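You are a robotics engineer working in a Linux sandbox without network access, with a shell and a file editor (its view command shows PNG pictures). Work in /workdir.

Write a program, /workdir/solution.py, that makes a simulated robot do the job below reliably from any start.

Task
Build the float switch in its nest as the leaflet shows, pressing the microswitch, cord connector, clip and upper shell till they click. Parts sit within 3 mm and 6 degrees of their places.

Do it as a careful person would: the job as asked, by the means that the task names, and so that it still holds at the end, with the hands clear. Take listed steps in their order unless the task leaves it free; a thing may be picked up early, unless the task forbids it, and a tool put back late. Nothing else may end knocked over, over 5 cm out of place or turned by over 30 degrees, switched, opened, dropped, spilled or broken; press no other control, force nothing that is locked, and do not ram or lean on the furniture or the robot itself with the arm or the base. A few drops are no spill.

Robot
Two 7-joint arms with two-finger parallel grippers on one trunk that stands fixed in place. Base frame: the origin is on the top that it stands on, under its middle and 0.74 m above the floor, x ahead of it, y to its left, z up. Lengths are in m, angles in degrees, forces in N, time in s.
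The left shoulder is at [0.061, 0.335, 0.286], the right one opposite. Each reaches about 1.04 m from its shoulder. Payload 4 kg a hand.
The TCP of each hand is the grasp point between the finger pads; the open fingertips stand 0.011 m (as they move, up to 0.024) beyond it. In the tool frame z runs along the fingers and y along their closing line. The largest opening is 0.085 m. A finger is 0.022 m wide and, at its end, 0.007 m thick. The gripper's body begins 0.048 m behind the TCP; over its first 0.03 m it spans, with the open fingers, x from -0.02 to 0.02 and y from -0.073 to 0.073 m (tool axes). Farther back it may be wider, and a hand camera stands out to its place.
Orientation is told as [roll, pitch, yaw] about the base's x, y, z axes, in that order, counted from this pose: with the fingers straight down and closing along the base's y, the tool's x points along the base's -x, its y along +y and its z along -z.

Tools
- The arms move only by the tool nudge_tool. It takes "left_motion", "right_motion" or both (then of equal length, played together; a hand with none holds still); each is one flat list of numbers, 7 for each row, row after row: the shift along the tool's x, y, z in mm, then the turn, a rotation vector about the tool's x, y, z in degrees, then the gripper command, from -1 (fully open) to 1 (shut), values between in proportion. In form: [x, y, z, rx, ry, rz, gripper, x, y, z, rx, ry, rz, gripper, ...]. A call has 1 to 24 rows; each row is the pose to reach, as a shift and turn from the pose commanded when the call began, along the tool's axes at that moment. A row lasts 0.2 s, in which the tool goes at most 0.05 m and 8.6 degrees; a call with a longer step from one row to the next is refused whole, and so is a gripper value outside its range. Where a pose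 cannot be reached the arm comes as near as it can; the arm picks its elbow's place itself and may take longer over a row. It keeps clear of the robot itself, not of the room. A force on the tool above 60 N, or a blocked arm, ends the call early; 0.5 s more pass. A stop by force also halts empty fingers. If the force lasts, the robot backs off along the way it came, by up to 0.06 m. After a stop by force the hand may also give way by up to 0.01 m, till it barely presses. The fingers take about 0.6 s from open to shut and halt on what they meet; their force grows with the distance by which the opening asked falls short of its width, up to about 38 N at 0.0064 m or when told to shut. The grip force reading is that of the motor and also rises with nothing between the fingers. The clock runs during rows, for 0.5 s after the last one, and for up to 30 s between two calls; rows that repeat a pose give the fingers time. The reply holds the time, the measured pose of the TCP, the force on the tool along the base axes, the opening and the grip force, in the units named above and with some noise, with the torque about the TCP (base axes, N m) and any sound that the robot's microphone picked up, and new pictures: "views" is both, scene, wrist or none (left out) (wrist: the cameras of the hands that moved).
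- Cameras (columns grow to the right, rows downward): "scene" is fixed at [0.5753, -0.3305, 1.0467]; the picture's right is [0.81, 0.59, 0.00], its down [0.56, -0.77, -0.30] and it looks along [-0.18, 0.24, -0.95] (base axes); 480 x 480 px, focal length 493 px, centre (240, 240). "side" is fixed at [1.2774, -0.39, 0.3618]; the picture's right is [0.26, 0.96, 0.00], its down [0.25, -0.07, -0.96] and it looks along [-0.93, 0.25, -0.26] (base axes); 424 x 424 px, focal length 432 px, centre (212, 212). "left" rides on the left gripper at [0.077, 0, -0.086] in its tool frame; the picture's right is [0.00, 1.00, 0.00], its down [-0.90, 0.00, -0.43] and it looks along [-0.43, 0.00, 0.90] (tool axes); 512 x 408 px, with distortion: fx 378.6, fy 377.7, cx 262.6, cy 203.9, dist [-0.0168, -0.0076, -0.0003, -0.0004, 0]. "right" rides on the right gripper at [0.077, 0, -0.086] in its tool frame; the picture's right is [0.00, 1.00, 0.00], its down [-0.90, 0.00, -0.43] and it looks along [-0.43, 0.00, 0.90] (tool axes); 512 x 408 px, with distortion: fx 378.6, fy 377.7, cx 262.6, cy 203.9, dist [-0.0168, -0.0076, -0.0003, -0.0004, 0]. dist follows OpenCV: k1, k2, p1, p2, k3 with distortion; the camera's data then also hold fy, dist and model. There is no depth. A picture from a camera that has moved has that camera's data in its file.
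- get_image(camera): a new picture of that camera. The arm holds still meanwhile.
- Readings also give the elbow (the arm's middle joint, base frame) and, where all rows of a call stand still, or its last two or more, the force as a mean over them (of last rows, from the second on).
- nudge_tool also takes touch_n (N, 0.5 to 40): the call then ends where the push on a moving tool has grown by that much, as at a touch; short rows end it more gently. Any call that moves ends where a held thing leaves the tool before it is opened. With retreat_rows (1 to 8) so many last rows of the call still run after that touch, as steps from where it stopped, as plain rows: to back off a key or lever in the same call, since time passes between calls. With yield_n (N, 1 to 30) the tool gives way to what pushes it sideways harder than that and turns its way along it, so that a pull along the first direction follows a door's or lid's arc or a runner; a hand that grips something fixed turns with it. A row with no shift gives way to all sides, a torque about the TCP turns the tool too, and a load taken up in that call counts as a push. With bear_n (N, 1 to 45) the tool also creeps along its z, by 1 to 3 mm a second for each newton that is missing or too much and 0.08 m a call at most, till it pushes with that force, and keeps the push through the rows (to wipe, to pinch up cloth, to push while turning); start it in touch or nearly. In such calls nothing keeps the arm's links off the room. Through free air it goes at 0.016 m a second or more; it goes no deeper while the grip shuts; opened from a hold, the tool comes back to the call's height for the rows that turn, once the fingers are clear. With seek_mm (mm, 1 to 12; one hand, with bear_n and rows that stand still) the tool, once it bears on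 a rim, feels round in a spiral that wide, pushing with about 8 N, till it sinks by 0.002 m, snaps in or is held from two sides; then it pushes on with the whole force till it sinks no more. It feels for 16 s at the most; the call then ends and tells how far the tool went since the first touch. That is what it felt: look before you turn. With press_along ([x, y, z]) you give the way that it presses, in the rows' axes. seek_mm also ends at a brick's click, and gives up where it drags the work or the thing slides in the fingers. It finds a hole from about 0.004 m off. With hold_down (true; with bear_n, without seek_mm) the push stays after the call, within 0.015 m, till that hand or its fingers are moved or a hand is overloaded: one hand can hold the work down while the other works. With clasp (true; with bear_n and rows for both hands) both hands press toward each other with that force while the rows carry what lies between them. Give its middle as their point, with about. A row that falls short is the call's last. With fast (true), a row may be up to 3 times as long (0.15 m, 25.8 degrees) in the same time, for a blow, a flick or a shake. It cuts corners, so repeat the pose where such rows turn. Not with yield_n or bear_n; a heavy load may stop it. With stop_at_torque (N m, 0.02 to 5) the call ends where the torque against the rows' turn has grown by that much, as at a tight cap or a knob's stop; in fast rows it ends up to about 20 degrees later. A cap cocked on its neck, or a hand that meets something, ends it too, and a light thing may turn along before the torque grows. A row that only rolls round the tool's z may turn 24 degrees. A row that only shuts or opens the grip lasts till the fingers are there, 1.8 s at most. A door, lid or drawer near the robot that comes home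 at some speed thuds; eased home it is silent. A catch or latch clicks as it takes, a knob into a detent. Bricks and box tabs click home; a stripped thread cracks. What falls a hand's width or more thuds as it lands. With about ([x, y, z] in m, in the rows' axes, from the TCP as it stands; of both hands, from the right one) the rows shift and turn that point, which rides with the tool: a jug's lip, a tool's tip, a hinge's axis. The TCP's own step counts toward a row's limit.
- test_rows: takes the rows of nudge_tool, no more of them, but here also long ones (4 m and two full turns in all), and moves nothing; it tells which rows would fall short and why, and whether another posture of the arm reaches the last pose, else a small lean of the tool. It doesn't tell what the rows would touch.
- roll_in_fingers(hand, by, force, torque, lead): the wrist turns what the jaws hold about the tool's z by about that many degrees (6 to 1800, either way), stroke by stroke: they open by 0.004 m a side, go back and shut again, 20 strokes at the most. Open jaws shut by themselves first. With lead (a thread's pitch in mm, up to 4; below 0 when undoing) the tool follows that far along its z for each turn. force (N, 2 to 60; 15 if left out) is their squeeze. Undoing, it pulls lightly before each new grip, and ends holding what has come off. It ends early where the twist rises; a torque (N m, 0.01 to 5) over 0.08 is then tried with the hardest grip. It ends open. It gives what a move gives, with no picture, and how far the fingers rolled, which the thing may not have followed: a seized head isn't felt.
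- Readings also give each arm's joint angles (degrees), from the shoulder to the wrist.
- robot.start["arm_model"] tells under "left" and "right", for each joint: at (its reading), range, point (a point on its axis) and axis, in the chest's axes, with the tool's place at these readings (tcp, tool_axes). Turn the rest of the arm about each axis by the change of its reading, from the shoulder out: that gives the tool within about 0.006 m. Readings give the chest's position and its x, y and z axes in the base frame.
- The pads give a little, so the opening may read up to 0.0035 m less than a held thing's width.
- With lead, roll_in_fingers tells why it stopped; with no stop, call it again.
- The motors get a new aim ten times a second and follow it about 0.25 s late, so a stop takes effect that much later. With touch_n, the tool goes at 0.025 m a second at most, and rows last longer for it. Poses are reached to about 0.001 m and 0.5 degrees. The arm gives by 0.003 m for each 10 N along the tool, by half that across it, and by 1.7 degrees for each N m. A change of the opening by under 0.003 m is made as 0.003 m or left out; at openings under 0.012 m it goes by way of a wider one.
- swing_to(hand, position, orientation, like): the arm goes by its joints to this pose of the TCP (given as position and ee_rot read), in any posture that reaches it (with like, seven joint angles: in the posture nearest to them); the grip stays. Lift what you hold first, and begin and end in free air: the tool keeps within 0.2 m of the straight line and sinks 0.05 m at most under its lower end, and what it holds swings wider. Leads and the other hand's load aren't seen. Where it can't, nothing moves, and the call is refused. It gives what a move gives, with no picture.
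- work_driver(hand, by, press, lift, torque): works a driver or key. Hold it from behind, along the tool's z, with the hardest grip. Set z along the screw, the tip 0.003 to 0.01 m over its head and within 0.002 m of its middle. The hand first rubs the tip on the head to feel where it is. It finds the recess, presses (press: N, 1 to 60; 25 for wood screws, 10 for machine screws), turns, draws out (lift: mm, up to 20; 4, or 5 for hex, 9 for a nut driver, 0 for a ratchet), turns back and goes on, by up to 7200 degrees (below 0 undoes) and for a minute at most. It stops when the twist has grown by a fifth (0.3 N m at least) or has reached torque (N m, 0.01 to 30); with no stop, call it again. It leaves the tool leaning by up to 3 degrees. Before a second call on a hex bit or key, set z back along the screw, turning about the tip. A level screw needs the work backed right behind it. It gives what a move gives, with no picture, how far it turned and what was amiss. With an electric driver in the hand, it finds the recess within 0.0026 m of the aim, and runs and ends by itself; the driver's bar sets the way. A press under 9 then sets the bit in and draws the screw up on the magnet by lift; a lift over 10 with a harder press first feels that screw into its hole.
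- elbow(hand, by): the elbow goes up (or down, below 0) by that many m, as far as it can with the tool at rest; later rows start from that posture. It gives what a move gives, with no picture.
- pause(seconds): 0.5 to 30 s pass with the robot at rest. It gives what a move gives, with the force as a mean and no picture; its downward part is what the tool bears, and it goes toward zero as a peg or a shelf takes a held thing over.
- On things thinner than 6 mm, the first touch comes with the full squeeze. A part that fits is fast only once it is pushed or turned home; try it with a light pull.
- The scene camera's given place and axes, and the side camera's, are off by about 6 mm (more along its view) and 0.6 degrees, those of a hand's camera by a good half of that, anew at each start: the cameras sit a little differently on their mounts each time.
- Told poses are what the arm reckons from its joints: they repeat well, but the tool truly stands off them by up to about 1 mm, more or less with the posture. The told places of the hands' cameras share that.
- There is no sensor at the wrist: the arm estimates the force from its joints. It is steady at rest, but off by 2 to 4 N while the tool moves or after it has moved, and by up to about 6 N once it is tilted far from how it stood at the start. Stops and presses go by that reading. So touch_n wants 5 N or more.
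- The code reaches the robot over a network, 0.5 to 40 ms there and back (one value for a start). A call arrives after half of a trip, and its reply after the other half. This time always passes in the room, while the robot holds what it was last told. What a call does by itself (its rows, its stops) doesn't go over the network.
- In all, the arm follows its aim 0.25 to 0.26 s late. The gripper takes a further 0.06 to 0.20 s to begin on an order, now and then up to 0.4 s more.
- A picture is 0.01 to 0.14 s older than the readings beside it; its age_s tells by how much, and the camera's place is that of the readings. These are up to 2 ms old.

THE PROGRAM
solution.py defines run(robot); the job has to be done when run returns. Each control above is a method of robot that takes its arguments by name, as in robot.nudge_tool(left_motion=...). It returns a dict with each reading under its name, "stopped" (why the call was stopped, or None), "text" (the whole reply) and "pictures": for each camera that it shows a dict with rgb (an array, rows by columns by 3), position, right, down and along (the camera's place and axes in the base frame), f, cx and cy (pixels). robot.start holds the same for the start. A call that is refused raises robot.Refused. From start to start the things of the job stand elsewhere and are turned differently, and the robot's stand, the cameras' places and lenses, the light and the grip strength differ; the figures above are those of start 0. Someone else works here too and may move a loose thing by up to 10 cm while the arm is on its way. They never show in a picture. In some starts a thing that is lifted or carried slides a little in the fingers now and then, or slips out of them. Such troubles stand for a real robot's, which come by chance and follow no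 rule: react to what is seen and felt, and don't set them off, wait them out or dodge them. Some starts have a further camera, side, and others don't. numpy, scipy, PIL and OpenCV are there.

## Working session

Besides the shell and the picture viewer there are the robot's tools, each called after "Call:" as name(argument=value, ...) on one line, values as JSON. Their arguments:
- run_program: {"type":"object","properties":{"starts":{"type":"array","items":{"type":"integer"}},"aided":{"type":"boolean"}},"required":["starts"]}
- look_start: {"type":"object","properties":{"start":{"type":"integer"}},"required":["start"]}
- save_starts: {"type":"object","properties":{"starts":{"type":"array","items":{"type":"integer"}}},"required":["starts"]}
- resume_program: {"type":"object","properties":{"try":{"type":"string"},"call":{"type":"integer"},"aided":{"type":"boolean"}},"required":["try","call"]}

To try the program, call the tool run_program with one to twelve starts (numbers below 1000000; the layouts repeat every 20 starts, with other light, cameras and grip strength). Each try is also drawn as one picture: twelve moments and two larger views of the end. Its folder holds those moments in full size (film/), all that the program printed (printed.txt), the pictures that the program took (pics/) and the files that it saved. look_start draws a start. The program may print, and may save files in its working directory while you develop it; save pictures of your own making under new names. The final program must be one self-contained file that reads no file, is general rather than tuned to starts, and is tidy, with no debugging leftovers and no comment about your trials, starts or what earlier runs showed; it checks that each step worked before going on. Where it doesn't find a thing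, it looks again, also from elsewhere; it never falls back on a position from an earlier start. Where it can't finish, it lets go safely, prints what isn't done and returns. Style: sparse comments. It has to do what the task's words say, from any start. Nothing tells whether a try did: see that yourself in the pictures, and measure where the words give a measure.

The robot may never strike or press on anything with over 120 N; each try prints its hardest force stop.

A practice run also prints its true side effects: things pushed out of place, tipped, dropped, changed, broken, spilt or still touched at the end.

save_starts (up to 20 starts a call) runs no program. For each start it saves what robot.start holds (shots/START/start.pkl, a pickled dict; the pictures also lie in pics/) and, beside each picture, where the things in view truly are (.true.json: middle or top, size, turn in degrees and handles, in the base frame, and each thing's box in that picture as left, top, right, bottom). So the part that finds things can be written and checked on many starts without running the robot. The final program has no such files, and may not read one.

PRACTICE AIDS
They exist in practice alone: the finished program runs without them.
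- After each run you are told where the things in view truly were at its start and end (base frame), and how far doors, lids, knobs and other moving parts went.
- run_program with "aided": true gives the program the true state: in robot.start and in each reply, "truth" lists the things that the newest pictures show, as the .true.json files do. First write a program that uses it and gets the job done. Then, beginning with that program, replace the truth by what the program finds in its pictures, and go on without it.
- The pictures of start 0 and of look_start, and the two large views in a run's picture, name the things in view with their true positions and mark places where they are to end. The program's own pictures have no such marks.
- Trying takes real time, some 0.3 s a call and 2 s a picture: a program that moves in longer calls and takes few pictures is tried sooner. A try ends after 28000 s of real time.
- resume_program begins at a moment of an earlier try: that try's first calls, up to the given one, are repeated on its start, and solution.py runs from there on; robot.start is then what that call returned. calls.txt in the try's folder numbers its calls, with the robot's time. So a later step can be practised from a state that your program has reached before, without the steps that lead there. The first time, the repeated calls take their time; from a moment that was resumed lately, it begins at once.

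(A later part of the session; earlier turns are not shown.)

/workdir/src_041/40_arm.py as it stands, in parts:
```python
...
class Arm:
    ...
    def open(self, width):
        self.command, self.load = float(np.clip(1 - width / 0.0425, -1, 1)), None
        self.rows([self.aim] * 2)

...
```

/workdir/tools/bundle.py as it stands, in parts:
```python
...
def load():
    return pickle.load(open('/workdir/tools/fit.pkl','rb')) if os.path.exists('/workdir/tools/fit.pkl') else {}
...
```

View /workdir/runs/041_start108/film.png

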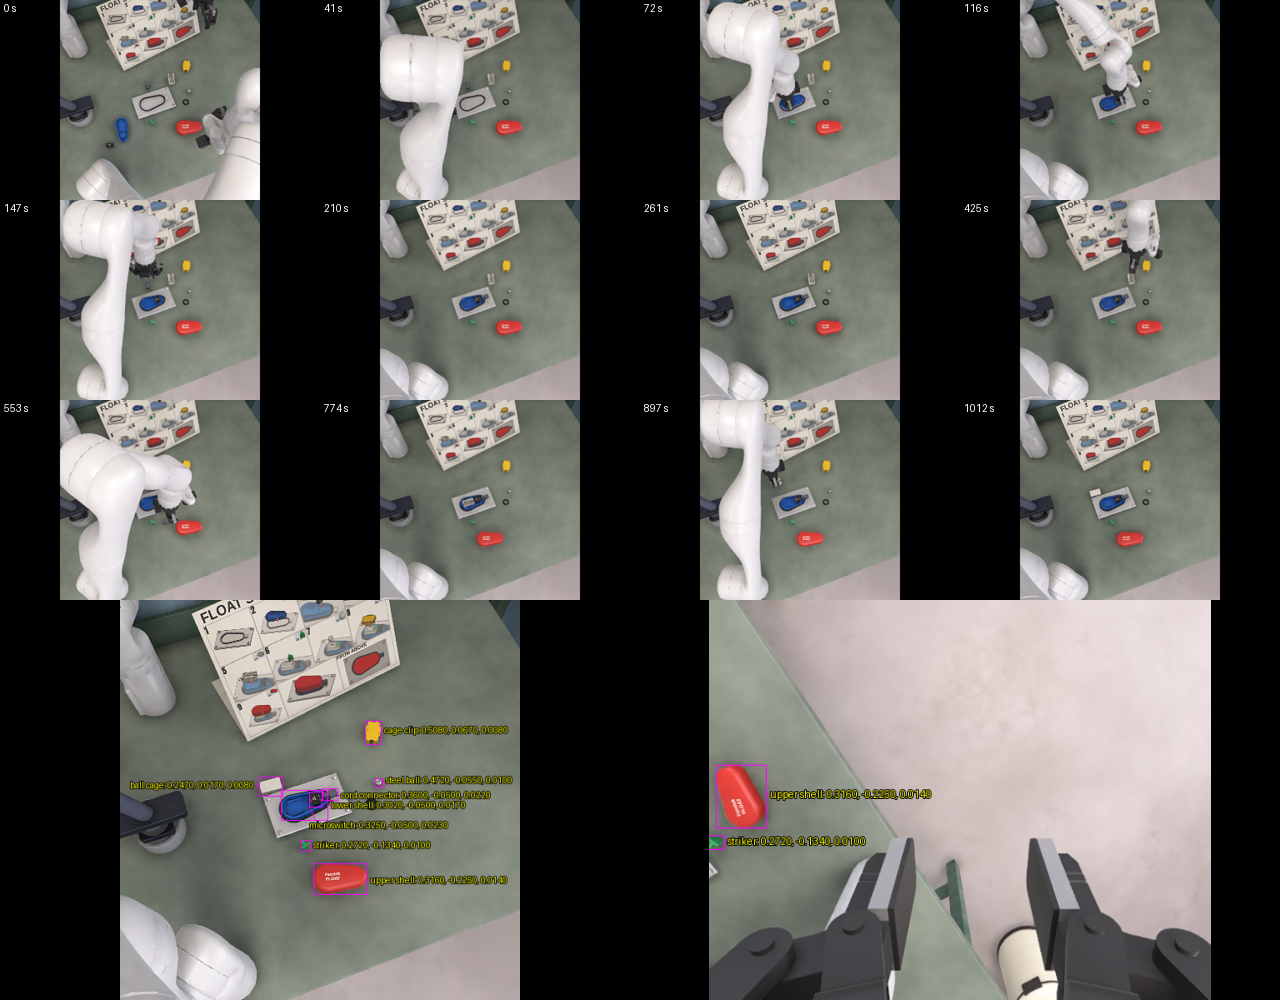

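```bash
cd /workdir; sed -n 62,260p runs/041_start108/notes.txt | cut -c1-220
```

```text
===== cord connector 132.8 79
recognise cord connector 0.527 (309.8 31.8 0.1 | 0.0 -0.0 68.9) colour 0.303
grasp (0, 0) True right width 0.016 lie None
track (309.6 33.4 0.1 | 0.0 -0.0 68.9) 0.545
track (309.6 33.6 0.0 | 0.0 -0.0 68.5) 0.619
gripped (309.7 33.3 0.0 | -0.0 0.2 68.4) 0.607 width 0.016 in hand (0.3 0.1 -0.1 | -0.1 0.0 -0.3)
in hand (-0.1 -0.0 -0.1 | -0.0 0.1 0.1) kept 0.711 free 0.703 px 0.083 0.016
in hand (-0.0 -0.1 -0.8 | 0.0 -1.8 0.3) kept 0.549 free 0.654 px 1.198 0.016
nest moved (0.3 1.4 -0.6 | 0.0 -0.0 0.1) 0.61 / lower shell (0.6 -0.2 0.0 | 0.0 0.0 -0.1) 0.50
hover error (-0.2 -1.5 46.5 | 0.1 0.1 0.2)
in hand (-0.2 -0.0 -0.7 | -0.0 -1.1 0.2) kept 0.577 free 0.625 px 0.893 0.016
nest moved (0.0 0.1 -0.1 | -0.0 0.0 -0.0) 0.62 / lower shell (0.3 -0.3 0.0 | -0.0 0.0 -0.1) 0.38
hover error (-0.8 -0.4 17.4 | 0.1 0.1 0.3)
   [nudge_tool t=165.0] stopped in row 11 (right hand): the force on the tool changed by as much as was asked; the commanded pose now lies on the row's line, as far along as the tool got
TROUBLE Trouble('the cord connector slipped out of the fingers') 165.0 98
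===== cord connector 165.0 98
   [nudge_tool t=165.9] stopped in row 3 (right hand): the held thing left the tool; the commanded pose is now the measured one
TROUBLE Trouble('stopped in row 3 (right hand): the held thing left the tool; the commanded pose is now the measured one') 165.9 99
===== cord connector 165.9 99
guesses cord connector [4.43, 4.42, 4.28, 4.25, 4.11, 4.09, 4.03, 4.01]
astray cord connector score 3.983 share 0.248 [417.8  15.3  17.9] yaw 123.266 lean 116.662 
astray took 19.281 views 102 104
guesses cord connector [3.45, 3.45, 3.37, 3.35, 3.2, 3.17, 3.16, 3.16]
astray cord connector score 2.06 share 0.166 [431.5 -90.6  14.7] yaw -103.141 lean 90.002 
astray took 19.608 views 130 132
guesses cord connector [4.23, 4.16, 3.97, 3.97, 3.85, 3.81, 3.77, 3.72]
astray cord connector score 3.454 share 0.224 [418.1  17.2  15.6] yaw 45.399 lean 56.215 
astray took 17.681 views 136 138
guesses cord connector [4.06, 4.04, 3.85, 3.84, 3.84, 3.82, 3.82, 3.82]
astray cord connector score 4.325 share 0.266 [416.1  12.7  19.7] yaw -5.584 lean 97.836 
astray took 17.588 views 142 144
guesses cord connector [4.14, 4.14, 3.95, 3.95, 3.94, 3.88, 3.84, 3.84]
astray cord connector score 3.369 share 0.259 [447.  -87.5  14.6] yaw 77.119 lean 89.995 
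astray took 16.108 views 148 150
guesses cord connector [4.82, 4.82, 4.77, 4.77, 4.07, 3.96, 3.94, 3.94]
astray cord connector score 3.623 share 0.229 [416.8  14.2  18.8] yaw 10.135 lean 63.194 
astray took 17.217 views 152 154
guesses cord connector [3.69, 3.68, 3.66, 3.66, 3.65, 3.64, 3.63, 3.63]
astray cord connector score 3.055 share 0.214 [424.6  42.2  12.5] yaw 165.926 lean 88.782 
astray took 16.559 views 161 163
guesses cord connector [4.01, 4.0, 4.0, 3.98, 3.93, 3.93, 3.91, 3.75]
astray cord connector score 3.972 share 0.244 [425.   36.2  24.8] yaw -38.875 lean 71.777 
astray took 16.685 views 171 173
guesses cord connector [3.93, 3.84, 3.75, 3.7, 3.63, 3.63, 3.41, 3.37]
astray cord connector score 3.789 share 0.247 [413.8  13.1  15.5] yaw 24.814 lean 117.102 
astray took 17.277 views 177 179
TROUBLE Trouble('the cord connector is nowhere to be seen') 455.9 180
===== cord connector 455.9 180
guesses cord connector [3.73, 3.64, 3.63, 3.61, 3.59, 3.53, 3.45, 3.45]
astray cord connector score 6.81 share 0.42 [359.6 -50.7  23.4] yaw 1.874 lean 11.578 
print [0.21916383088657593, 0.23156267347988974, 0, 0]
astray took 19.733 views 181 183
grasp (0, 0) False right width 0.016 lie 0.0
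track (358.2 -49.4 15.8 | -0.4 11.3 2.6) 0.489
track (358.9 -49.3 16.3 | -0.7 11.7 3.0) 0.558
gripped (359.2 -49.3 16.2 | -0.7 11.6 3.3) 0.575 width 0.016 in hand (0.7 0.1 -0.2 | 0.2 -0.0 0.1)
set down at (326.0 -150.8 0.0 | 0.0 0.0 -0.0)
   [nudge_tool t=519.6] stopped in row 13 (right hand): the force on the tool changed by as much as was asked; the commanded pose now lies on the row's line, as far along as the tool got
===== cord connector 520.8 198
guesses cord connector [4.39, 3.82, 3.54, 3.54, 3.51, 3.5, 3.45, 3.45]
astray cord connector score 5.971 share 0.405 [ 324.9 -151.     7.8] yaw -0.42 lean 179.999 
print [0, 0, 0.01396484795412159, 0.23731963449572152]
astray took 19.19 views 200 202
recognise striker 0.704 (272.3 -133.7 -0.0 | 0.0 -0.0 107.7) colour 3.164
recognise upper shell 0.906 (406.5 -206.0 0.5 | 0.0 0.0 -16.6) colour 3.785
grasp (0, 0) True right width 0.016 lie None
track (323.6 -150.8 -0.2 | 0.0 -0.0 -0.2) 0.49
track (323.9 -151.0 -0.3 | 0.0 -0.0 -0.4) 0.518
gripped (323.9 -150.9 -0.3 | 0.0 -0.1 -0.8) 0.526 width 0.016 in hand (-0.0 0.1 -0.0 | -0.1 -0.2 -0.6)
in hand (-0.5 -0.0 -0.4 | -0.0 0.4 0.0) kept 0.63 free 0.639 px 0.315 0.016
in hand (-0.2 -0.0 -0.2 | 0.0 0.2 0.2) kept 0.584 free 0.597 px 0.169 0.016
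nest moved (0.1 -0.5 0.5 | -0.0 0.0 0.2) 0.62 / lower shell (0.5 -0.5 0.0 | 0.0 0.0 -0.1) 0.37
hover error (0.1 0.4 46.1 | -0.2 -0.0 0.0)
in hand (-0.6 -0.0 -0.5 | -0.0 0.8 0.2) kept 0.587 free 0.602 px 0.347 0.016
nest moved (-0.3 0.4 -0.5 | -0.0 0.0 -0.2) 0.62 / lower shell (0.5 -0.3 0.0 | 0.0 0.0 -0.0) 0.33
hover error (-0.9 -0.3 17.2 | -0.2 0.0 0.1)
in hand (-0.3 0.1 0.1 | 0.0 1.6 0.1) kept 0.578 free 0.615 px 0.624 0.016
down (-0.1 0.4 1.3 | 0.0 0.1 0.0) [ 1.1 -0.4  5. ] proud 1.276
nest moved (0.1 0.2 0.0 | -0.0 0.0 -0.0) 0.62 / lower shell (0.3 0.1 0.0 | 0.0 0.0 -0.2) 0.46
built cord connector (-0.7 0.0 0.3 | -0.1 0.4 0.4) 0.594 
   [nudge_tool t=582.8] stopped in row 12 (right hand): the force on the tool changed by as much as was asked; the commanded pose now lies on the row's line, as far along as the tool got
press touch (-0.0 0.1 -0.3 | 0.1 -0.2 0.0) [0.4 0.2 0.2]
push 0.01 [ 2.   0.5 19.7] (-0.0 0.2 0.2 | 0.5 0.2 0.0)
push 0.013 [ 2.2 -0.8 26.2] (-0.4 -0.0 0.4 | 0.5 0.3 0.1)
push 0.016 [ 3.1 -1.1 29.4] (-0.6 0.1 0.9 | 0.7 0.5 0.1)
   [nudge_tool t=587.8] heard: snap
push 0.019 [ 2.6 -0.7 35.8] (-0.6 -0.0 1.3 | 0.8 0.6 0.1)
===== ball cage 592.4 233
recognise ball cage 0.656 (419.3 28.7 0.1 | 0.0 0.0 77.0) colour 0.192
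grasp (0, 0) True right width 0.027 lie None
track (418.4 28.9 0.2 | 0.0 0.0 76.9) 0.635
track (418.7 29.0 -0.1 | 0.0 -0.0 77.0) 0.556
gripped (418.5 28.9 -0.1 | -0.1 -0.3 77.1) 0.448 width 0.027 in hand (0.3 0.1 -0.1 | 0.1 -0.5 -0.2)
in hand (-0.8 -0.0 -0.8 | -0.0 0.7 0.0) kept 0.406 free 0.426 px 0.85 0.027
in hand (0.0 0.0 0.2 | 0.0 -0.2 -0.1) kept 0.542 free 0.551 px 0.355 0.027
nest moved (-1.1 -0.1 0.0 | 0.0 0.0 0.0) 0.80 / lower shell (0.1 0.2 0.0 | -0.0 0.0 -0.1) 0.55
hover error (1.5 0.5 42.9 | -0.0 -0.2 0.2)
in hand (0.0 0.1 0.2 | 0.0 -0.1 -0.1) kept 0.551 free 0.554 px 0.289 0.027
nest moved (0.2 -0.2 -0.3 | -0.0 0.0 -0.0) 0.75 / lower shell (0.2 0.2 0.0 | -0.0 -0.0 -0.1) 0.51
hover error (0.2 0.0 20.8 | -0.0 -0.2 0.1)
   [nudge_tool t=619.2] stopped in row 11 (right hand): the held thing left the tool; the commanded pose is now the measured one
TROUBLE Trouble('the ball cage slipped out of the fingers') 619.2 251
===== ball cage 619.2 251
guesses ball cage [4.51, 4.5, 4.44, 4.39, 4.29, 4.27, 4.16, 4.15]
astray ball cage score 10.818 share 0.379 [285.7 -49.7  32. ] yaw -1.603 lean 18.804 
astray took 15.803 views 254 256
grasp (0, 0) False right width 0.027 lie 0.0
track (290.3 -49.9 24.5 | -8.0 17.5 -2.2) 0.306
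track (294.0 -50.3 24.5 | -7.0 17.7 -2.5) 0.242
TROUBLE Trouble('the ball cage is not as it was seen') 652.5 262
===== ball cage 652.5 262
guesses ball cage [4.87, 4.83, 4.45, 4.44, 4.35, 4.32, 4.25, 4.22]
astray ball cage score 13.002 share 0.447 [284.4 -50.   25.9] yaw 0.292 lean 11.789 
astray took 16.367 views 264 266
grasp (0, 0) False left width 0.027 lie 0.0
track (286.2 -51.6 18.2 | -5.7 -9.8 1.2) 0.465
track (286.9 -51.4 18.0 | -6.8 -9.3 1.1) 0.32
TROUBLE Trouble('the ball cage is not as it was seen') 691.6 273
===== ball cage 691.6 273
guesses ball cage [4.53, 4.46, 4.34, 4.26, 4.23, 4.2, 4.19, 4.13]
astray ball cage score 12.739 share 0.519 [285.  -50.8  27.9] yaw -179.741 lean 168.704 
astray took 10.7 views 275 277
grasp (0, 0) False left width 0.028 lie 168.704
track (280.5 -51.5 35.2 | 177.4 -11.5 -179.1) 0.437
TROUBLE Trouble('the ball cage is not as it was seen') 717.1 281
===== ball cage 717.1 281
guesses ball cage [5.17, 5.14, 5.05, 4.97, 4.78, 4.76, 4.74, 4.7]
astray ball cage score 12.381 share 0.428 [285.1 -51.6  27.8] yaw 179.252 lean 14.967 
astray took 17.179 views 282 284
grasp (-8, 0) False right width 0.027 lie 0.0
track (289.1 -48.1 20.1 | -14.2 3.2 179.1) 0.376
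TROUBLE Trouble('the ball cage is not as it was seen') 750.1 289
===== ball cage 750.1 289
guesses ball cage [5.28, 5.18, 5.14, 5.03, 5.01, 4.97, 4.55, 4.5]
astray ball cage score 14.445 share 0.653 [284.1 -51.2  19.6] yaw -0.606 lean 169.809 
astray took 10.766 views 290 292
grasp (0, 0) False left width 0.03 lie 169.809
track (285.6 -50.8 28.1 | 171.9 1.7 -1.0) 0.607
TROUBLE Trouble('the ball cage is not as it was seen') 780.0 297
===== ball cage 780.0 297
guesses ball cage [4.94, 4.88, 4.81, 4.72, 4.63, 4.61, 4.57, 4.49]
astray ball cage score 6.284 share 0.348 [288.3 -50.   29.8] yaw 1.09 lean 86.158 
astray took 17.532 views 298 300
guesses ball cage [4.98, 4.7, 4.68, 4.65, 4.4, 4.28, 4.24, 4.19]
astray ball cage score 7.281 share 0.427 [280.6 -47.5  22. ] yaw 0.007 lean 157.335 
astray took 14.47 views 322 324
grasp (0, 0) False right width 0.028 lie 157.335
track (278.8 -49.7 29.4 | -178.6 22.2 0.6) 0.406
track (279.5 -49.7 29.5 | -178.5 21.3 0.8) 0.34
gripped (279.0 -49.4 29.5 | -178.5 20.8 1.5) 0.299 width 0.027 in hand (-0.2 -0.2 -0.5 | -0.3 0.7 -0.6)
set down at (257.8 65.0 23.9 | -178.9 22.6 0.3)
===== ball cage 898.1 339
guesses ball cage [7.02, 6.86, 6.55, 6.13, 5.76, 5.39, 5.35, 5.31]
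astray ball cage score 14.355 share 0.536 [262.6  65.6   7.4] yaw -2.323 lean 0.016 
astray took 5.366 views 341 343
grasp (0, 0) True left width 0.027 lie None
track (263.4 64.0 -0.1 | -0.0 0.0 -1.4) 0.732
track (263.6 64.0 0.3 | -0.0 0.0 -1.4) 0.701
gripped (263.4 64.0 0.2 | -0.2 0.1 -1.5) 0.666 width 0.027 in hand (0.1 0.0 -0.1 | 0.1 -0.0 0.1)
   [nudge_tool t=931.2] stopped in row 4 (left hand): the held thing left the tool; the commanded pose is now the measured one
TROUBLE Trouble('the ball cage slipped out of the fingers') 931.2 354
===== ball cage 931.2 354
guesses ball cage [6.8, 6.77, 4.84, 4.51, 4.46, 4.32, 4.28, 4.24]
astray ball cage score 13.4 share 0.637 [246.5  15.9   8. ] yaw -3.319 lean 179.982 
astray took 4.096 views 356 358
grasp (42, 0) False left width 0.046 lie 90.032
track (246.8 16.2 15.4 | 179.4 -0.1 -3.4) 0.647
track (246.8 16.3 15.2 | -179.7 0.0 -3.5) 0.586
gripped (247.0 16.3 15.3 | -178.8 0.1 -3.0) 0.639 width 0.046 in hand (0.1 0.3 -0.3 | 0.9 0.0 -0.6)
set down at (366.8 89.2 13.5 | 90.0 0.0 89.9)
TROUBLE Trouble('no free way for the left arm') 957.5 369
===== ball cage 957.5 369
set down at (366.8 89.2 13.5 | 90.0 0.0 89.9)
TROUBLE Trouble('no free way for the left arm') 957.5 369
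===== ball cage 957.5 369
set down at (366.8 89.2 13.5 | 90.0 0.0 89.9)
TROUBLE Trouble('no free way for the left arm') 957.5 369
===== ball cage 957.5 369
set down at (366.8 89.2 13.5 | 90.0 0.0 89.9)
TROUBLE Trouble('no free way for the left arm') 957.5 369
===== ball cage 957.5 369
set down at (366.8 89.2 13.5 | 90.0 0.0 89.9)
TROUBLE Trouble('no free way for the left arm') 957.5 369
===== ball cage 957.5 369
set down at (366.8 89.2 13.5 | 90.0 0.0 89.9)
TROUBLE Trouble('no free way for the left arm') 957.5 369
===== ball cage 957.5 369
set down at (366.8 89.2 13.5 | 90.0 0.0 89.9)
TROUBLE Trouble('no free way for the left arm') 957.5 369
===== ball cage 957.5 369
set down at (366.8 89.2 13.5 | 90.0 0.0 89.9)
TROUBLE Trouble('no free way for the left arm') 957.5 369
set down at (366.8 89.2 13.5 | 90.0 0.0 89.9)
TROUBLE Trouble('no free way for the left arm') 957.5 369
   [nudge_tool t=1006.5] stopped in row 13 (left hand): the force on the tool changed by as much as was asked; the commanded pose now lies on the row's line, as far along as the tool got
END sim time 1012.4 calls 376 real 1029
```

```bash
cd /workdir; cat src/25_parts.py src/35_chart.py; cat tools/replay.py tools/dbg.py
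```

```text
# ---------------------------------------------------------------- the job's things (mm)
# Each stands on z = 0 with +x toward the cord's end of the float.

SHELL = (-24.85, 26.35, 32.95, 17.9)
SIDES = (-1, 1)
REVERSIBLE = ('microswitch', 'cord connector', 'striker')


def nest_solids():
    return [box(-79.6, 89.6, -49.7, 49.7, 0.2, 7.2), box(58, 70.7, -7.7, 7.7, 7.8, 13.5),
            wall(SHELL, [(0.7, 7.8), (6.15, 7.8), (6.15, 12.7), (2.15, 12.7), (0.7, 10.8)])]


def lower_shell_solids():
    solids = [wall(SHELL, [(-3, 0), (0, 0), (0, 13.8), (-3, 13.8)], notch=5),
              loft([level(egg(SHELL, -0.5), 0.1), level(egg(SHELL, -0.5), 3.9)]),
              box(15.2, 31, -12.85, 12.85, 3.9, 9.9), box(-44.4, -41.3, -8, 8, 3.9, 8.9)]
    for s in SIDES:
        solids += [box(-32.9, -6.9, s * 14, s * 17, 3.9, 8.9), box(5.7, 8.6, s * 5, s * 13, 3.9, 8.9),
                   loft([level(circle(26, s * 9.5, r, 12), z) for r, z in ((1.35, 9.9), (1.35, 15.3), (0.5, 17))])]
    return solids


def switch_solids():
    solids = [box(-7.85, 7.85, -13.85, 13.85, 0, 10.3), box(-10.4, -7.85, -2.9, 2.9, 2.7, 7.4)]
    for s in SIDES:
        solids += [box(7.85, 12, s * 2.7, s * 7.3, 4, 4.8),
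                   loft([level(circle(3, s * 9.45, 1.95, 10), z) for z in (-0.02, 10.32)])]
    return solids


def connector_solids():
    sockets = [loft([np.insert(circle(s * 3.5, 8, 2.5, 10), 0, x, axis=1) for x in (14.5, 15.45)]) for s in SIDES]
    return [rounded_box(-2.55, 15, -7.9, 7.9, 0, 16, 1.8), box(-11.85, -2.6, -4.2, 4.2, 0, 16),
            box(-13.9, -11.85, -6.35, 6.35, 0, 16)] + sockets


def cage_solids():
    def flared(outline):
        return loft([level(outline(flare), z) for flare, z in ((0, 2.3), (0, 14.3), (1.1, 16))])
    solids = [box(-23, 23, -13.5, 13.5, 0, 2.3), flared(lambda f: oblong(-23, -19.5 - f, -11.1, 11.1))]
    for s in SIDES:
        solids += [flared(lambda f: oblong(-23, 23, *sorted((s * (10 + f), s * 13.5)))),
                   flared(lambda f: oblong(19.4, 23, *sorted((s * (3.6 + f), s * 10))))]
    return solids


def striker_solids():
    return [box(-7.35, -2.55, -9.1, 9.1, 0.2, 19.7), box(-2.55, 7.8, -2.95, 2.95, 0.2, 19.7)]


def clip_solids():
    solids = [box(-22.9, 22.9, -13.35, 13.35, 13.1, 15.6)]
    for s in SIDES:
        solids += [box(-12, 12, s * 13.9, s * 16.7, 0, 16), box(-22.9, 22.9, s * 10.4, s * 13.35, 4.5, 13.1),
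                   box(23.35, 26, s * 4.4, s * 10, 0, 16), box(-26, -23.35, s * 4.4, s * 10, 0, 16)]
    return solids


def upper_shell_solids():
    shape = (-24.9, 28.95, 32.8, 20.4)
    dome = [level(egg(shape, 7.8 * (math.cos(a) - 1)), 20 + 8.7 * math.sin(a)) for a in np.radians(range(0, 91, 15))]
    rim = [(-5.4, 4.2), (-1.4, 4.2), (-1.4, 0), (0, 0), (0, 13), (-5.4, 13)]
    return [wall(shape, rim, notch=4.9), loft([level(egg(shape), 13)] + dome)]


class Part:
    """A part: how it looks, how it is held and where it belongs.

    place is its x and z in the lower shell, grip the x of the fingertips and their usual and greatest height,
    colour its mean over a disc of radius core, press the x at which a part that snaps is pushed home,
    entry how far along x from its place it has the most room on the way down.
    """

    def __init__(self, name, model, place, grip, width, colour, core, press=None, entry=0, turns=(0,)):
        self.name, self.model, self.turns = name, model, turns
        self.place = shift(place[0] * MM, 0, place[1] * MM)
        self.grip_x, self.grip_z, self.grip_limit = np.multiply(grip, MM)
        self.width, self.core, self.entry, self.colour = width * MM, core * MM, entry * MM, np.array(colour)
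        self.press = None if press is None else np.array([press * MM, 0, model.high[2]])
        self.radius = np.linalg.norm(model.vertices[:, :2], axis=1).max()
        self.round = isinstance(model, MirrorBall)
        self.least = 0.18 if self.round else 0.4
        self.flip = shift(z=model.low[2] + model.high[2]) @ turn(x=180) if name in REVERSIBLE else None
        self.half_turn = shift(*model.middle) @ turn(z=180) @ shift(*-model.middle)
        self.printed, self.small = name == 'microswitch', self.radius < 0.035 and not self.round
        self.pose, self.spot, self.top = None, None, UP
        self.loose, self.astray, self.misses, self.steps = press is not None, False, 0, 0

    def lose(self, spot):
        """From now on the part may lie anyhow, somewhere near a spot."""
        self.pose, self.spot, self.top, self.astray = None, spot * [1, 1, 0], UP, True

    def lies(self):
        """All the ways in which it can rest on the bench, with its middle over the origin."""
        return [np.eye(4)] if self.round else [turn(z=yaw) @ T for T in self.model.lies for yaw in range(0, 360, 12)]

    def distinct(self, hits, most, apart):
        """The poses of the first hits that differ from each other by some degrees or stand elsewhere."""
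        kept, middle = [], np.r_[self.model.middle, 1]
        for _, T in hits[:400]:
            twins = [T] if self.flip is None else [T, T @ self.flip]
            if len(kept) < most and all(min(angle(twin, S) for twin in twins) > apart
                                        or np.linalg.norm((T - S) @ middle) > 0.008 for S in kept):
                kept.append(T)
        return kept

    def mismatch(self, colour):
        strength = np.linalg.norm(self.colour[1:])
        slack = np.array([0.09 + 0.25 * strength, 0.015 + 0.22 * strength, 0.015 + 0.22 * strength])
        return (((colour - self.colour) / slack) ** 2).sum(-1)


def leaflet_parts():
    """The parts in the leaflet's order."""
    return [
        Part('lower shell', Model(lower_shell_solids()), place=(0, 0),
             grip=(-24, 6.5, 10), width=52, colour=(-0.3, -0.5, 0.66), core=17),
        Part('microswitch', Model(switch_solids()), place=(23, 10), press=1,
             grip=(0, 5, 6.5), width=28, colour=(-0.42, 0.11, 0.07), core=9),
        Part('cord connector', Model(connector_solids()), place=(56.3, 6), press=-6, entry=-0.8,
             grip=(8.5, 4, 11), width=16, colour=(-0.18, 0.05, 0.12), core=7),
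        Part('ball cage', Model(cage_solids()), place=(-17.8, 4.2),
             grip=(0, 10.8, 12), width=27, colour=(0.2, 0.08, 0.04), core=14),
        Part('striker', Model(striker_solids()), place=(3.8, 6.6), entry=-1.3,
             grip=(-5, 14.5, 15.5), width=18, colour=(-0.25, -0.6, -0.32), core=5),
        Part('steel ball', MirrorBall(9.5), place=(-21, 6.6), turns=range(0, 180, 20),
             grip=(0, 7, 8.3), width=19, colour=(0.25, 0.07, 0.08), core=5),
        Part('clip', Model(clip_solids()), place=(-17.8, 16), press=0, turns=(0, 180),
             grip=(0, 5, 11), width=33, colour=(0.1, 0.27, -1.15), core=12),
        Part('upper shell', Model(upper_shell_solids(), seam=13), place=(0, 9.5), press=0, entry=0.6,
             grip=(-24, 6, 15), width=57, colour=(-0.05, 1.0, 0.03), core=17)]


# ---------------------------------------------------------------- the gripper (mm, tool frame)

CAMERA = shift(0.0768, 0, -0.0861) @ turn(y=-25.49) @ turn(z=90)


def tip_reach(width):
    """How far the fingertips stand beyond the TCP at an opening (m)."""
    return math.sqrt(0.05715 ** 2 - (width / 2 - 0.0056) ** 2) - 0.03255


def pad_model(width):
    half, tip = width / 2 / MM, tip_reach(width) / MM
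    a = np.radians(range(0, 91, 30))
    side = np.vstack([[(11, tip - 37.5)], np.c_[6 + 5 * np.cos(a), tip - 5 + 5 * np.sin(a)]])
    outline = np.vstack([side, side[::-1] * [-1, 1]])
    return Model([loft([np.insert(outline, 1, y, axis=1) for y in sorted((s * (half + y0), s * (half + y1)))[::-1]])
                  for s in SIDES for y0, y1 in ((0, 1.55), (1.55, 6.6))])


def finger_model(width):
    """Blocks that cover the fingers, to tell what they hide."""
    half, tip = width / 2 / MM, tip_reach(width) / MM
    return Model([box(-x, x, s * half, s * (half + y), tip - z0, tip - z1) for s in SIDES
                  for x, y, z0, z1 in ((11, 6.6, 38, 0), (8, 15, 45, 6), (14, 42, 75, 39))])


def finger_points(width):
    """Points on the leading faces of the fingers."""
    half, tip = width / 2, tip_reach(width)
    return np.array([(x * MM, s * (half + y * MM), tip - z * MM) for s in SIDES
                     for xs, ys, z in ((11, (0, 6.6), 0), (8, (11, 15), 7), (14, (20, 31, 42), 39))
                     for x in np.linspace(-xs, xs, 5) for y in ys])


class Chart:
    """A picture laid flat on the bench, as brightness, redness and blueness relative to the bench's own."""
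    CELL = 0.002

    def __init__(self, view, spheres, faces=()):
        corners = view.ground(oblong(0, view.size[0], 0, view.size[1]))[:, :2]
        self.origin = np.clip(corners.min(0), (-0.25, -0.9), (1.0, 0.6))
        far = np.clip(corners.max(0), self.origin + 0.05, (1.1, 0.7))
        x, y = np.meshgrid(*(np.arange(a, b, self.CELL) for a, b in zip(self.origin, far)))
        pts = np.dstack([x, y, np.full(x.shape, 0.009)])
        uv = view.project(pts.reshape(-1, 3)).reshape(*x.shape, 2)
        self.known = view.inside(uv, 2) & (view.sample(view.covered(spheres, faces), uv) == 0)
        coarse = self.CELL * view.f[0] / max(view.pose[2, 3], 0.05)
        rgb = cv2.GaussianBlur(view.rgb, (0, 0), 0.45 * coarse) if coarse > 1.5 else view.rgb
        colour = log_colour(view.sample(rgb, uv))
        bench = bench_colour(colour[self.known])
        plain = self.known & (np.linalg.norm((colour - bench) * [0.08, 1, 1], axis=2) < 0.05)
        self.colour = colour - bench - self.mean(colour - bench, plain, 0.018, 0.02)
        self.odd = np.clip(np.linalg.norm(self.colour * [0.25, 1, 1], axis=2) / 0.05 - 1, 0, 1)
        self.pts, self.bench = pts, bench

    def mean(self, image, where, size, floor=1e-3):
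        w = where.astype(np.float32)
        total, weight = (cv2.GaussianBlur(m, (0, 0), size / self.CELL) for m in (image * w[..., None], w))
        return total / (weight + floor)[..., None]

    def band(self, image, inner, outer):
        """The mean of an image over a ring round each cell, and how much of that ring is in sight."""
        n = int(outer / self.CELL) + 1
        r = np.hypot(*np.mgrid[-n:n + 1, -n:n + 1]) * self.CELL
        kernel = ((r >= inner) & (r <= outer)).astype(np.float32)
        w = self.known.astype(np.float32)[..., None]
        sums = cv2.filter2D(np.dstack([np.atleast_3d(image) * w, w]), -1, kernel / kernel.sum(),
                            borderType=cv2.BORDER_CONSTANT)
        return sums[..., :-1] / (sums[..., -1:] + 1e-3), sums[..., -1]

    def mismatch(self, part, spot):
        """How far the colour at a spot is from a part's."""
        near = self.known & (np.linalg.norm(self.pts[..., :2] - spot[:2], axis=2) < part.core)
        return float(part.mismatch(self.colour[near].mean(0))) if near.any() else math.inf

    def spots(self, part):
        """Places that look like a part, as (misfit, position), the likeliest first."""
        core, seen = self.band(self.colour, 0, part.core)
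        around, seen_around = self.band(self.odd, part.radius + 0.004, part.radius + 0.01)
        misfit = part.mismatch(core) + (4 * around[..., 0]) ** 2 + 6 * (1 - seen) + 2 * (1 - seen_around)
        misfit = cv2.GaussianBlur(np.where(seen > 0.3, misfit, 50).astype(np.float32), (0, 0), 0.6)
        lowest = (misfit == ndimage.minimum_filter(misfit, int(2 * part.radius / self.CELL) + 7)) & (misfit < 16)
        found = []
        for row, column in zip(*np.nonzero(lowest)):
            n = int(part.radius / self.CELL)
            near = np.s_[max(row - n, 0):row + n + 1, max(column - n, 0):column + n + 1]
            w = np.exp((misfit[row, column] - misfit[near]) / 3)
            found.append((float(misfit[row, column]), np.tensordot(w, self.pts[near]) / w.sum() * [1, 1, 0]))
        return sorted(found, key=lambda spot: spot[0])

    def pattern(self, image, patches, yaws, allowed=lambda pts, yaw: True):
        """Where weighted polygons (mm) best match an image: a pose and a score."""
        image = cv2.blur((image * self.known).astype(np.float32), (2, 2))[::2, ::2]
        pts, cell = self.pts[::2, ::2], 2 * self.CELL / MM
        n = int(max(np.linalg.norm(p, axis=1).max() for p, _ in patches) / cell) + 1
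        best = (np.eye(4), -1.0)
        for yaw in yaws:
            kernel = np.zeros((4 * (2 * n + 1),) * 2, np.float32)
            for polygon, weight in patches:
                corners = 4 * (polygon @ turn(z=yaw)[:2, :2].T / cell + n) + 1.5
                cv2.fillPoly(kernel, [np.round(corners).astype(np.int32)], weight)
            kernel = cv2.resize(kernel, (2 * n + 1,) * 2, interpolation=cv2.INTER_AREA)
            score = cv2.filter2D(image, -1, kernel / np.abs(kernel).sum(), borderType=cv2.BORDER_CONSTANT)
            score = score * allowed(pts, yaw)
            if score.max() > best[1]:
                x, y, _ = pts.reshape(-1, 3)[score.argmax()]
                best = (shift(x, y) @ turn(z=yaw), float(score.max()))
        return best

    def nest(self):
        bright = np.clip(self.colour[..., 0] / 0.12 - 1.2, -1, 1)
        patches = [(oblong(-92, 102, -62, 62), -1), (oblong(-80, 90, -50, 50), 1), (egg(SHELL, 7), -2), (egg(SHELL), 0)]
        T, _ = self.pattern(bright, patches, range(0, 360, 8))
        return self.pattern(bright, patches, heading(T) + np.r_[-6:7:2, 174:187:2])

    def leaflet(self, nest):
        """The middle of the leaflet's foot, with +y toward its back. Paper is bright and has dark marks on it."""
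        blank = cv2.morphologyEx(self.colour, cv2.MORPH_CLOSE, np.ones((5, 5)))
        marks = self.mean(np.clip((blank - self.colour) / 0.1 - 0.5, 0, 1), self.known & (blank[..., 0] > 0.25), 0.025)
        paper = np.clip(np.minimum(self.colour / 0.12 - 0.2, marks / 0.025)[..., 0], 0, 2)
        patches = [(oblong(-230, 230, -25, 15), -1), (oblong(-210, 210, 0, 15), 1.7)]

        def faces_nest(pts, yaw):
            across, depth = np.moveaxis((pts - nest[:3, 3]) @ turn(z=yaw)[:3, :2], 2, 0)
            return (0.06 < depth) & (depth < 0.45) & (np.abs(across) < 0.35)

        T, _ = self.pattern(paper, patches, range(0, 360, 4), faces_nest)
        return self.pattern(paper, patches, heading(T) + np.arange(-3, 4), faces_nest)


# replays a run's log through the run's own solution.py, offline; hook(ns) may patch it
import sys,pickle,glob,os,time
class Diverged(Exception): pass
def replay(run,hook=None,src=None):
    d=glob.glob('/workdir/runs/%s*'%run)[0]
    start,log=pickle.load(open(d+'/log.pkl','rb'))
    ns={}; code=src or open(d+'/solution.py').read()
    exec(compile(code,'sol','exec'),ns)
    ns['note']=lambda *a:None; ns['trace']=lambda *a:None
    ns.setdefault('pose_text',lambda T:''); ns.setdefault('truth_text',lambda *a:''); ns.setdefault('truth_world',lambda *a:''); ns['VERBOSE']=False
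    class R:
        class Refused(Exception): pass
        def __init__(s): s.start=start; s.log=[]
        def __getattr__(s,k):
            def f(**a):
                if len(s.log)>=len(log) or log[len(s.log)][0]!=k: raise Diverged(len(s.log))
                s.log.append(log[len(s.log)]); return s.log[-1][2]
            return f
    if hook: hook(ns)
    r=R()
    try: ns['Builder'](r).run()
    except Diverged as e: print('diverged at',e,'of',len(log))
    return ns


import pickle, time as _time
np.set_printoptions(precision=4, suppress=True, linewidth=170)
def note(*a):
    line = ' '.join(str(round(float(x), 3) if isinstance(x, (float, np.floating)) else x) for x in a)
    with open('notes.txt', 'a') as f: f.write(line + '\n')
    if line.startswith(('TROUBLE no click', 'END')): print(line[:110], flush=True)
def pose_text(T):
    return '(%.1f %.1f %.1f | %.1f %.1f %.1f)' % (*T[:3, 3] * 1000, *Rotation.from_matrix(T[:3, :3]).as_euler('xyz', degrees=True))
_TRUTH = {}
VERBOSE = False
def truth_text(cell, p):
    t = _TRUTH.get(p.name.replace('clip', 'cage clip'))
    if not t: return ''
    c = apply(inv(cell.nest @ SEAT), t['centre']) * 1000
    return 'TRUE c(%.1f %.1f %.1f) yaw %.0f tilt %s z %s' % (*c, wrap(t['yaw'] - heading(cell.nest)), t['tilt'], t['foot_top_z'])
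def truth_world(p):
    t = _TRUTH.get(p.name.replace('clip', 'cage clip'))
    return '' if not t else 'TRUE c(%.1f %.1f %.1f) yaw %s tilt %s z %s' % (*np.multiply(t['centre'], 1000), t['yaw'], t['tilt'], t['foot_top_z'])
_KEYS = ('hardest press', 'stops so far', 'time', 'left_', 'right_', 'left joints', 'right joints', 'chest', 'picture', 'truth')
def trace(cell, name, a):
    extra = [l for l in cell.last['text'].split('\n') if l and not l.startswith(_KEYS)]
    if extra: note('   [%s t=%.1f]' % (name, cell.last['time']), ' / '.join(extra)[:400])
_run = run
_CASES = []
_astray = Cell.recognise_astray
def _spy_astray(cell, view, part):
    case = dict(part=part.name, first=len(cell.robot.log) - 1, nest=cell.nest, leaflet=cell.leaflet, side=view.arm.side,
                parts={p.name: (p.pose, p.spot) for p in cell.parts}, built=[p.name for p in cell.built], mount=view.arm.mount)
    t0 = _time.process_time()
    T = _astray(cell, view, part)
    case.update(second=len(cell.robot.log) - 1, found=T, truth=_TRUTH.get(part.name.replace('clip', 'cage clip')))
    note('astray took', _time.process_time() - t0, 'views', case['first'], case['second'])
    _CASES.append(case)
    return T
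Cell.recognise_astray = _spy_astray
REPLAY = None
class _Spy:
    def __init__(s, robot):
        s.r = robot; s.start = robot.start; s.Refused = robot.Refused; s.log = []; s.old = []
        if REPLAY:
            import glob
            s.start, old = pickle.load(open(glob.glob('/workdir/runs/' + REPLAY[0])[0] + '/log.pkl', 'rb'))
            s.old = old[:REPLAY[1]]
    def __getattr__(s, k):
        def f(**a):
            if len(s.log) < len(s.old):
                k0, a0, o = s.old[len(s.log)]
                if k0 != k: raise SystemExit('replay diverged at %d: %s / %s' % (len(s.log), k0, k))
                if len(s.log) == len(s.old) - 1: note('>>>>> LIVE')
            else:
                o = getattr(s.r, k)(**a)
            for t in o.get('truth', []) or []: _TRUTH[t['name']] = t
            s.log.append((k, a, o))
            return o
        return f
def run(robot):
    spy = _Spy(robot); t0 = _time.time()
    try:
        _run(spy)
    finally:
        note('END sim time', max([o.get('time', 0) for _, _, o in spy.log] + [0]), 'calls', len(spy.log), 'real', round(_time.time() - t0))
        pickle.dump(_CASES, open('cases.pkl', 'wb'))
        pickle.dump((dict(spy.start), spy.log), open('log.pkl', 'wb'))
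```

```bash
cd /workdir; cat > /tmp/m.py <<'EOF'
import pickle,sys,numpy as np,cv2
start,log=pickle.load(open('runs/041_start108/log.pkl','rb'))
idx=[int(a) for a in sys.argv[2:]]
ims=[]
for i in idx:
    k,a,o=log[i]
    if not o.get('pictures'): print(i,k,'no pic'); continue
    for n,p in o['pictures'].items():
        im=cv2.cvtColor(p['rgb'],cv2.COLOR_RGB2BGR).copy()
        im=cv2.resize(im,(512,408))
        cv2.putText(im,f'{i} {n}',(5,20),0,0.6,(0,255,255),2); ims.append(im)
while len(ims)%3: ims.append(ims[0]*0)
cv2.imwrite(sys.argv[1],np.vstack([np.hstack(ims[i:i+3]) for i in range(0,len(ims),3)]))
EOF
python3 /tmp/m.py view/a108.png 102 104 181 183 254 256 264 266 290; python3 - <<'EOF'
import pickle
start,log=pickle.load(open('/workdir/runs/041_start108/log.pkl','rb'))
for i in list(range(92,106))+list(range(246,258))+list(range(348,376)):
    k,a,o=log[i]
    print(i,k,o.get('time'),o.get('right_position'),o.get('right_width'),'|',o.get('left_position'),o.get('left_ee_rot'),o.get('left_width'),o.get('stopped') and o['stopped'][:60])
EOF
```

```text
92 swing_to 158.4 [0.3687, -0.052, 0.0898] 0.0161 | [0.3127, 0.183, 0.5588] [9.3, 7.5, -159.6] 0.0601 None
93 get_image None None None | None None None None
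94 nudge_tool 160.8 [0.3681, -0.051, 0.0603] 0.0161 | [0.3127, 0.183, 0.5588] [9.3, 7.5, -159.6] 0.0601 None
95 get_image None None None | None None None None
96 nudge_tool 162.2 [0.3682, -0.0509, 0.0605] 0.0161 | [0.3127, 0.183, 0.5588] [9.3, 7.5, -159.6] 0.0601 None
97 nudge_tool 165.0 [0.3686, -0.0504, 0.0545] 0.0 | [0.3127, 0.183, 0.5588] [9.3, 7.5, -159.6] 0.0601 stopped in row 11 (right hand): the force on the tool change
98 nudge_tool 165.9 [0.3681, -0.0508, 0.0886] 0.0 | [0.3127, 0.1831, 0.5588] [9.3, 7.4, -159.6] 0.0601 stopped in row 3 (right hand): the held thing left the tool;
99 nudge_tool 166.9 [0.3683, -0.0507, 0.1051] 0.0 | [0.3127, 0.183, 0.5588] [9.3, 7.5, -159.6] 0.0601 None
100 swing_to 168.0 [0.3812, -0.0501, 0.1214] 0.0 | [0.3127, 0.183, 0.5588] [9.3, 7.5, -159.6] 0.0601 None
101 nudge_tool 169.5 [0.3803, -0.0506, 0.1207] 0.0605 | [0.3127, 0.183, 0.5588] [9.3, 7.5, -159.6] 0.0601 None
102 get_image None None None | None None None None
103 swing_to 180.9 [0.4209, 0.0222, 0.1206] 0.0605 | [0.3127, 0.1831, 0.5588] [9.3, 7.5, -159.6] 0.0601 None
104 get_image None None None | None None None None
105 swing_to 199.0 [0.2288, -0.5696, 0.5598] 0.0605 | [0.3127, 0.183, 0.5588] [9.3, 7.5, -159.6] 0.0601 None
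246 get_image None None None | None None None None
247 nudge_tool 615.2 [0.2851, -0.0496, 0.0683] 0.0267 | [0.3127, 0.1828, 0.5585] [4.3, 10.9, 170.4] 0.0601 None
248 get_image None None None | None None None None
249 nudge_tool 616.8 [0.2851, -0.0496, 0.0684] 0.0267 | [0.3127, 0.1828, 0.5585] [4.3, 10.9, 170.4] 0.0601 None
250 nudge_tool 619.2 [0.2849, -0.0498, 0.0576] 0.0 | [0.3127, 0.1827, 0.5585] [4.3, 10.9, 170.4] 0.0601 stopped in row 11 (right hand): the held thing left the tool
251 nudge_tool 620.6 [0.2851, -0.05, 0.105] 0.0 | [0.3128, 0.1827, 0.5584] [4.3, 10.9, 170.4] 0.0601 None
252 swing_to 621.5 [0.2968, -0.0498, 0.1213] 0.0 | [0.3127, 0.1828, 0.5585] [4.3, 10.9, 170.4] 0.0601 None
253 nudge_tool 623.0 [0.2969, -0.0497, 0.1211] 0.0605 | [0.3127, 0.1828, 0.5585] [4.3, 10.9, 170.4] 0.0601 None
254 get_image None None None | None None None None
255 swing_to 631.9 [0.2811, -0.0348, 0.1207] 0.0605 | [0.3127, 0.1828, 0.5585] [4.3, 10.9, 170.4] 0.0601 None
256 get_image None None None | None None None None
257 swing_to 648.6 [0.2924, -0.0485, 0.1149] 0.0605 | [0.3127, 0.1828, 0.5585] [4.3, 10.9, 170.4] 0.0601 None
348 nudge_tool 926.8 [0.2288, -0.5701, 0.5596] 0.0397 | [0.2629, 0.065, 0.0442] [0.1, -0.1, 178.4] 0.0428 None
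349 get_image None None None | None None None None
350 nudge_tool 928.7 [0.2288, -0.5701, 0.5596] 0.0397 | [0.2633, 0.0647, 0.0353] [0.2, 0.0, 178.4] 0.0428 None
351 nudge_tool 930.0 [0.2288, -0.5701, 0.5596] 0.0397 | [0.2633, 0.0647, 0.0353] [0.2, -0.1, 178.4] 0.0267 None
352 get_image None None None | None None None None
353 nudge_tool 931.2 [0.2288, -0.5701, 0.5596] 0.0397 | [0.2635, 0.0651, 0.1047] [0.2, 0.1, 178.4] 0.0 stopped in row 4 (left hand): the held thing left the tool; 
354 swing_to 932.2 [0.2288, -0.5701, 0.5596] 0.0397 | [0.2759, 0.0648, 0.1204] [0.2, 0.0, 178.4] 0.0 None
355 nudge_tool 933.5 [0.2288, -0.5701, 0.5596] 0.0397 | [0.276, 0.0648, 0.1203] [0.2, 0.0, 178.4] 0.0601 None
356 get_image None None None | None None None None
357 swing_to 940.4 [0.2288, -0.5701, 0.5596] 0.0397 | [0.2456, 0.0032, 0.1201] [-0.2, -0.1, 88.3] 0.0601 None
358 get_image None None None | None None None None
359 swing_to 944.5 [0.2288, -0.57, 0.5597] 0.0397 | [0.2423, 0.0033, 0.1172] [3.4, -20.6, 85.7] 0.0601 None
360 swing_to 946.4 [0.2288, -0.57, 0.5597] 0.0397 | [0.2455, 0.002, 0.1141] [0.2, -42.0, 86.7] 0.0601 None
361 nudge_tool 947.4 [0.2288, -0.5701, 0.5596] 0.0397 | [0.2455, 0.002, 0.114] [0.2, -41.9, 86.7] 0.0632 None
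362 get_image None None None | None None None None
363 nudge_tool 951.2 [0.2288, -0.5701, 0.5596] 0.0397 | [0.246, 0.0024, 0.0428] [-0.2, -41.3, 87.0] 0.0632 None
364 get_image None None None | None None None None
365 nudge_tool 954.0 [0.2288, -0.5701, 0.5596] 0.0397 | [0.2458, 0.002, 0.0244] [0.2, -42.0, 86.2] 0.0632 None
366 nudge_tool 955.9 [0.2288, -0.5701, 0.5596] 0.0397 | [0.2458, 0.002, 0.0241] [0.0, -42.4, 86.3] 0.0459 None
367 get_image None None None | None None None None
368 nudge_tool 957.5 [0.2288, -0.5701, 0.5596] 0.0397 | [0.2463, 0.0021, 0.1039] [0.1, -42.4, 86.3] 0.0459 None
369 nudge_tool 992.8 [0.2288, -0.5701, 0.5596] 0.0397 | [0.246, 0.0023, 0.0801] [0.0, -42.4, 86.3] 0.0459 None
370 nudge_tool 998.2 [0.2288, -0.5701, 0.5596] 0.0397 | [0.2459, 0.0024, 0.0561] [0.0, -42.4, 86.3] 0.0459 None
371 nudge_tool 1003.5 [0.2288, -0.5701, 0.5596] 0.0397 | [0.2462, 0.0021, 0.0319] [0.1, -42.4, 86.3] 0.0459 None
372 nudge_tool 1006.5 [0.2288, -0.5701, 0.5596] 0.0397 | [0.2462, 0.0022, 0.0238] [0.0, -42.4, 86.3] 0.0459 stopped in row 13 (left hand): the force on the tool changed
373 nudge_tool 1007.7 [0.2288, -0.5701, 0.5596] 0.0397 | [0.2462, 0.0022, 0.0237] [0.0, -42.4, 86.3] 0.058 None
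374 nudge_tool 1009.0 [0.2289, -0.5701, 0.5596] 0.0397 | [0.2461, 0.0021, 0.0769] [0.0, -42.4, 86.3] 0.058 None
375 swing_to 1012.4 [0.2289, -0.5701, 0.5596] 0.0397 | [0.3123, 0.1834, 0.5594] [-2.7, 11.8, 137.1] 0.058 None
```

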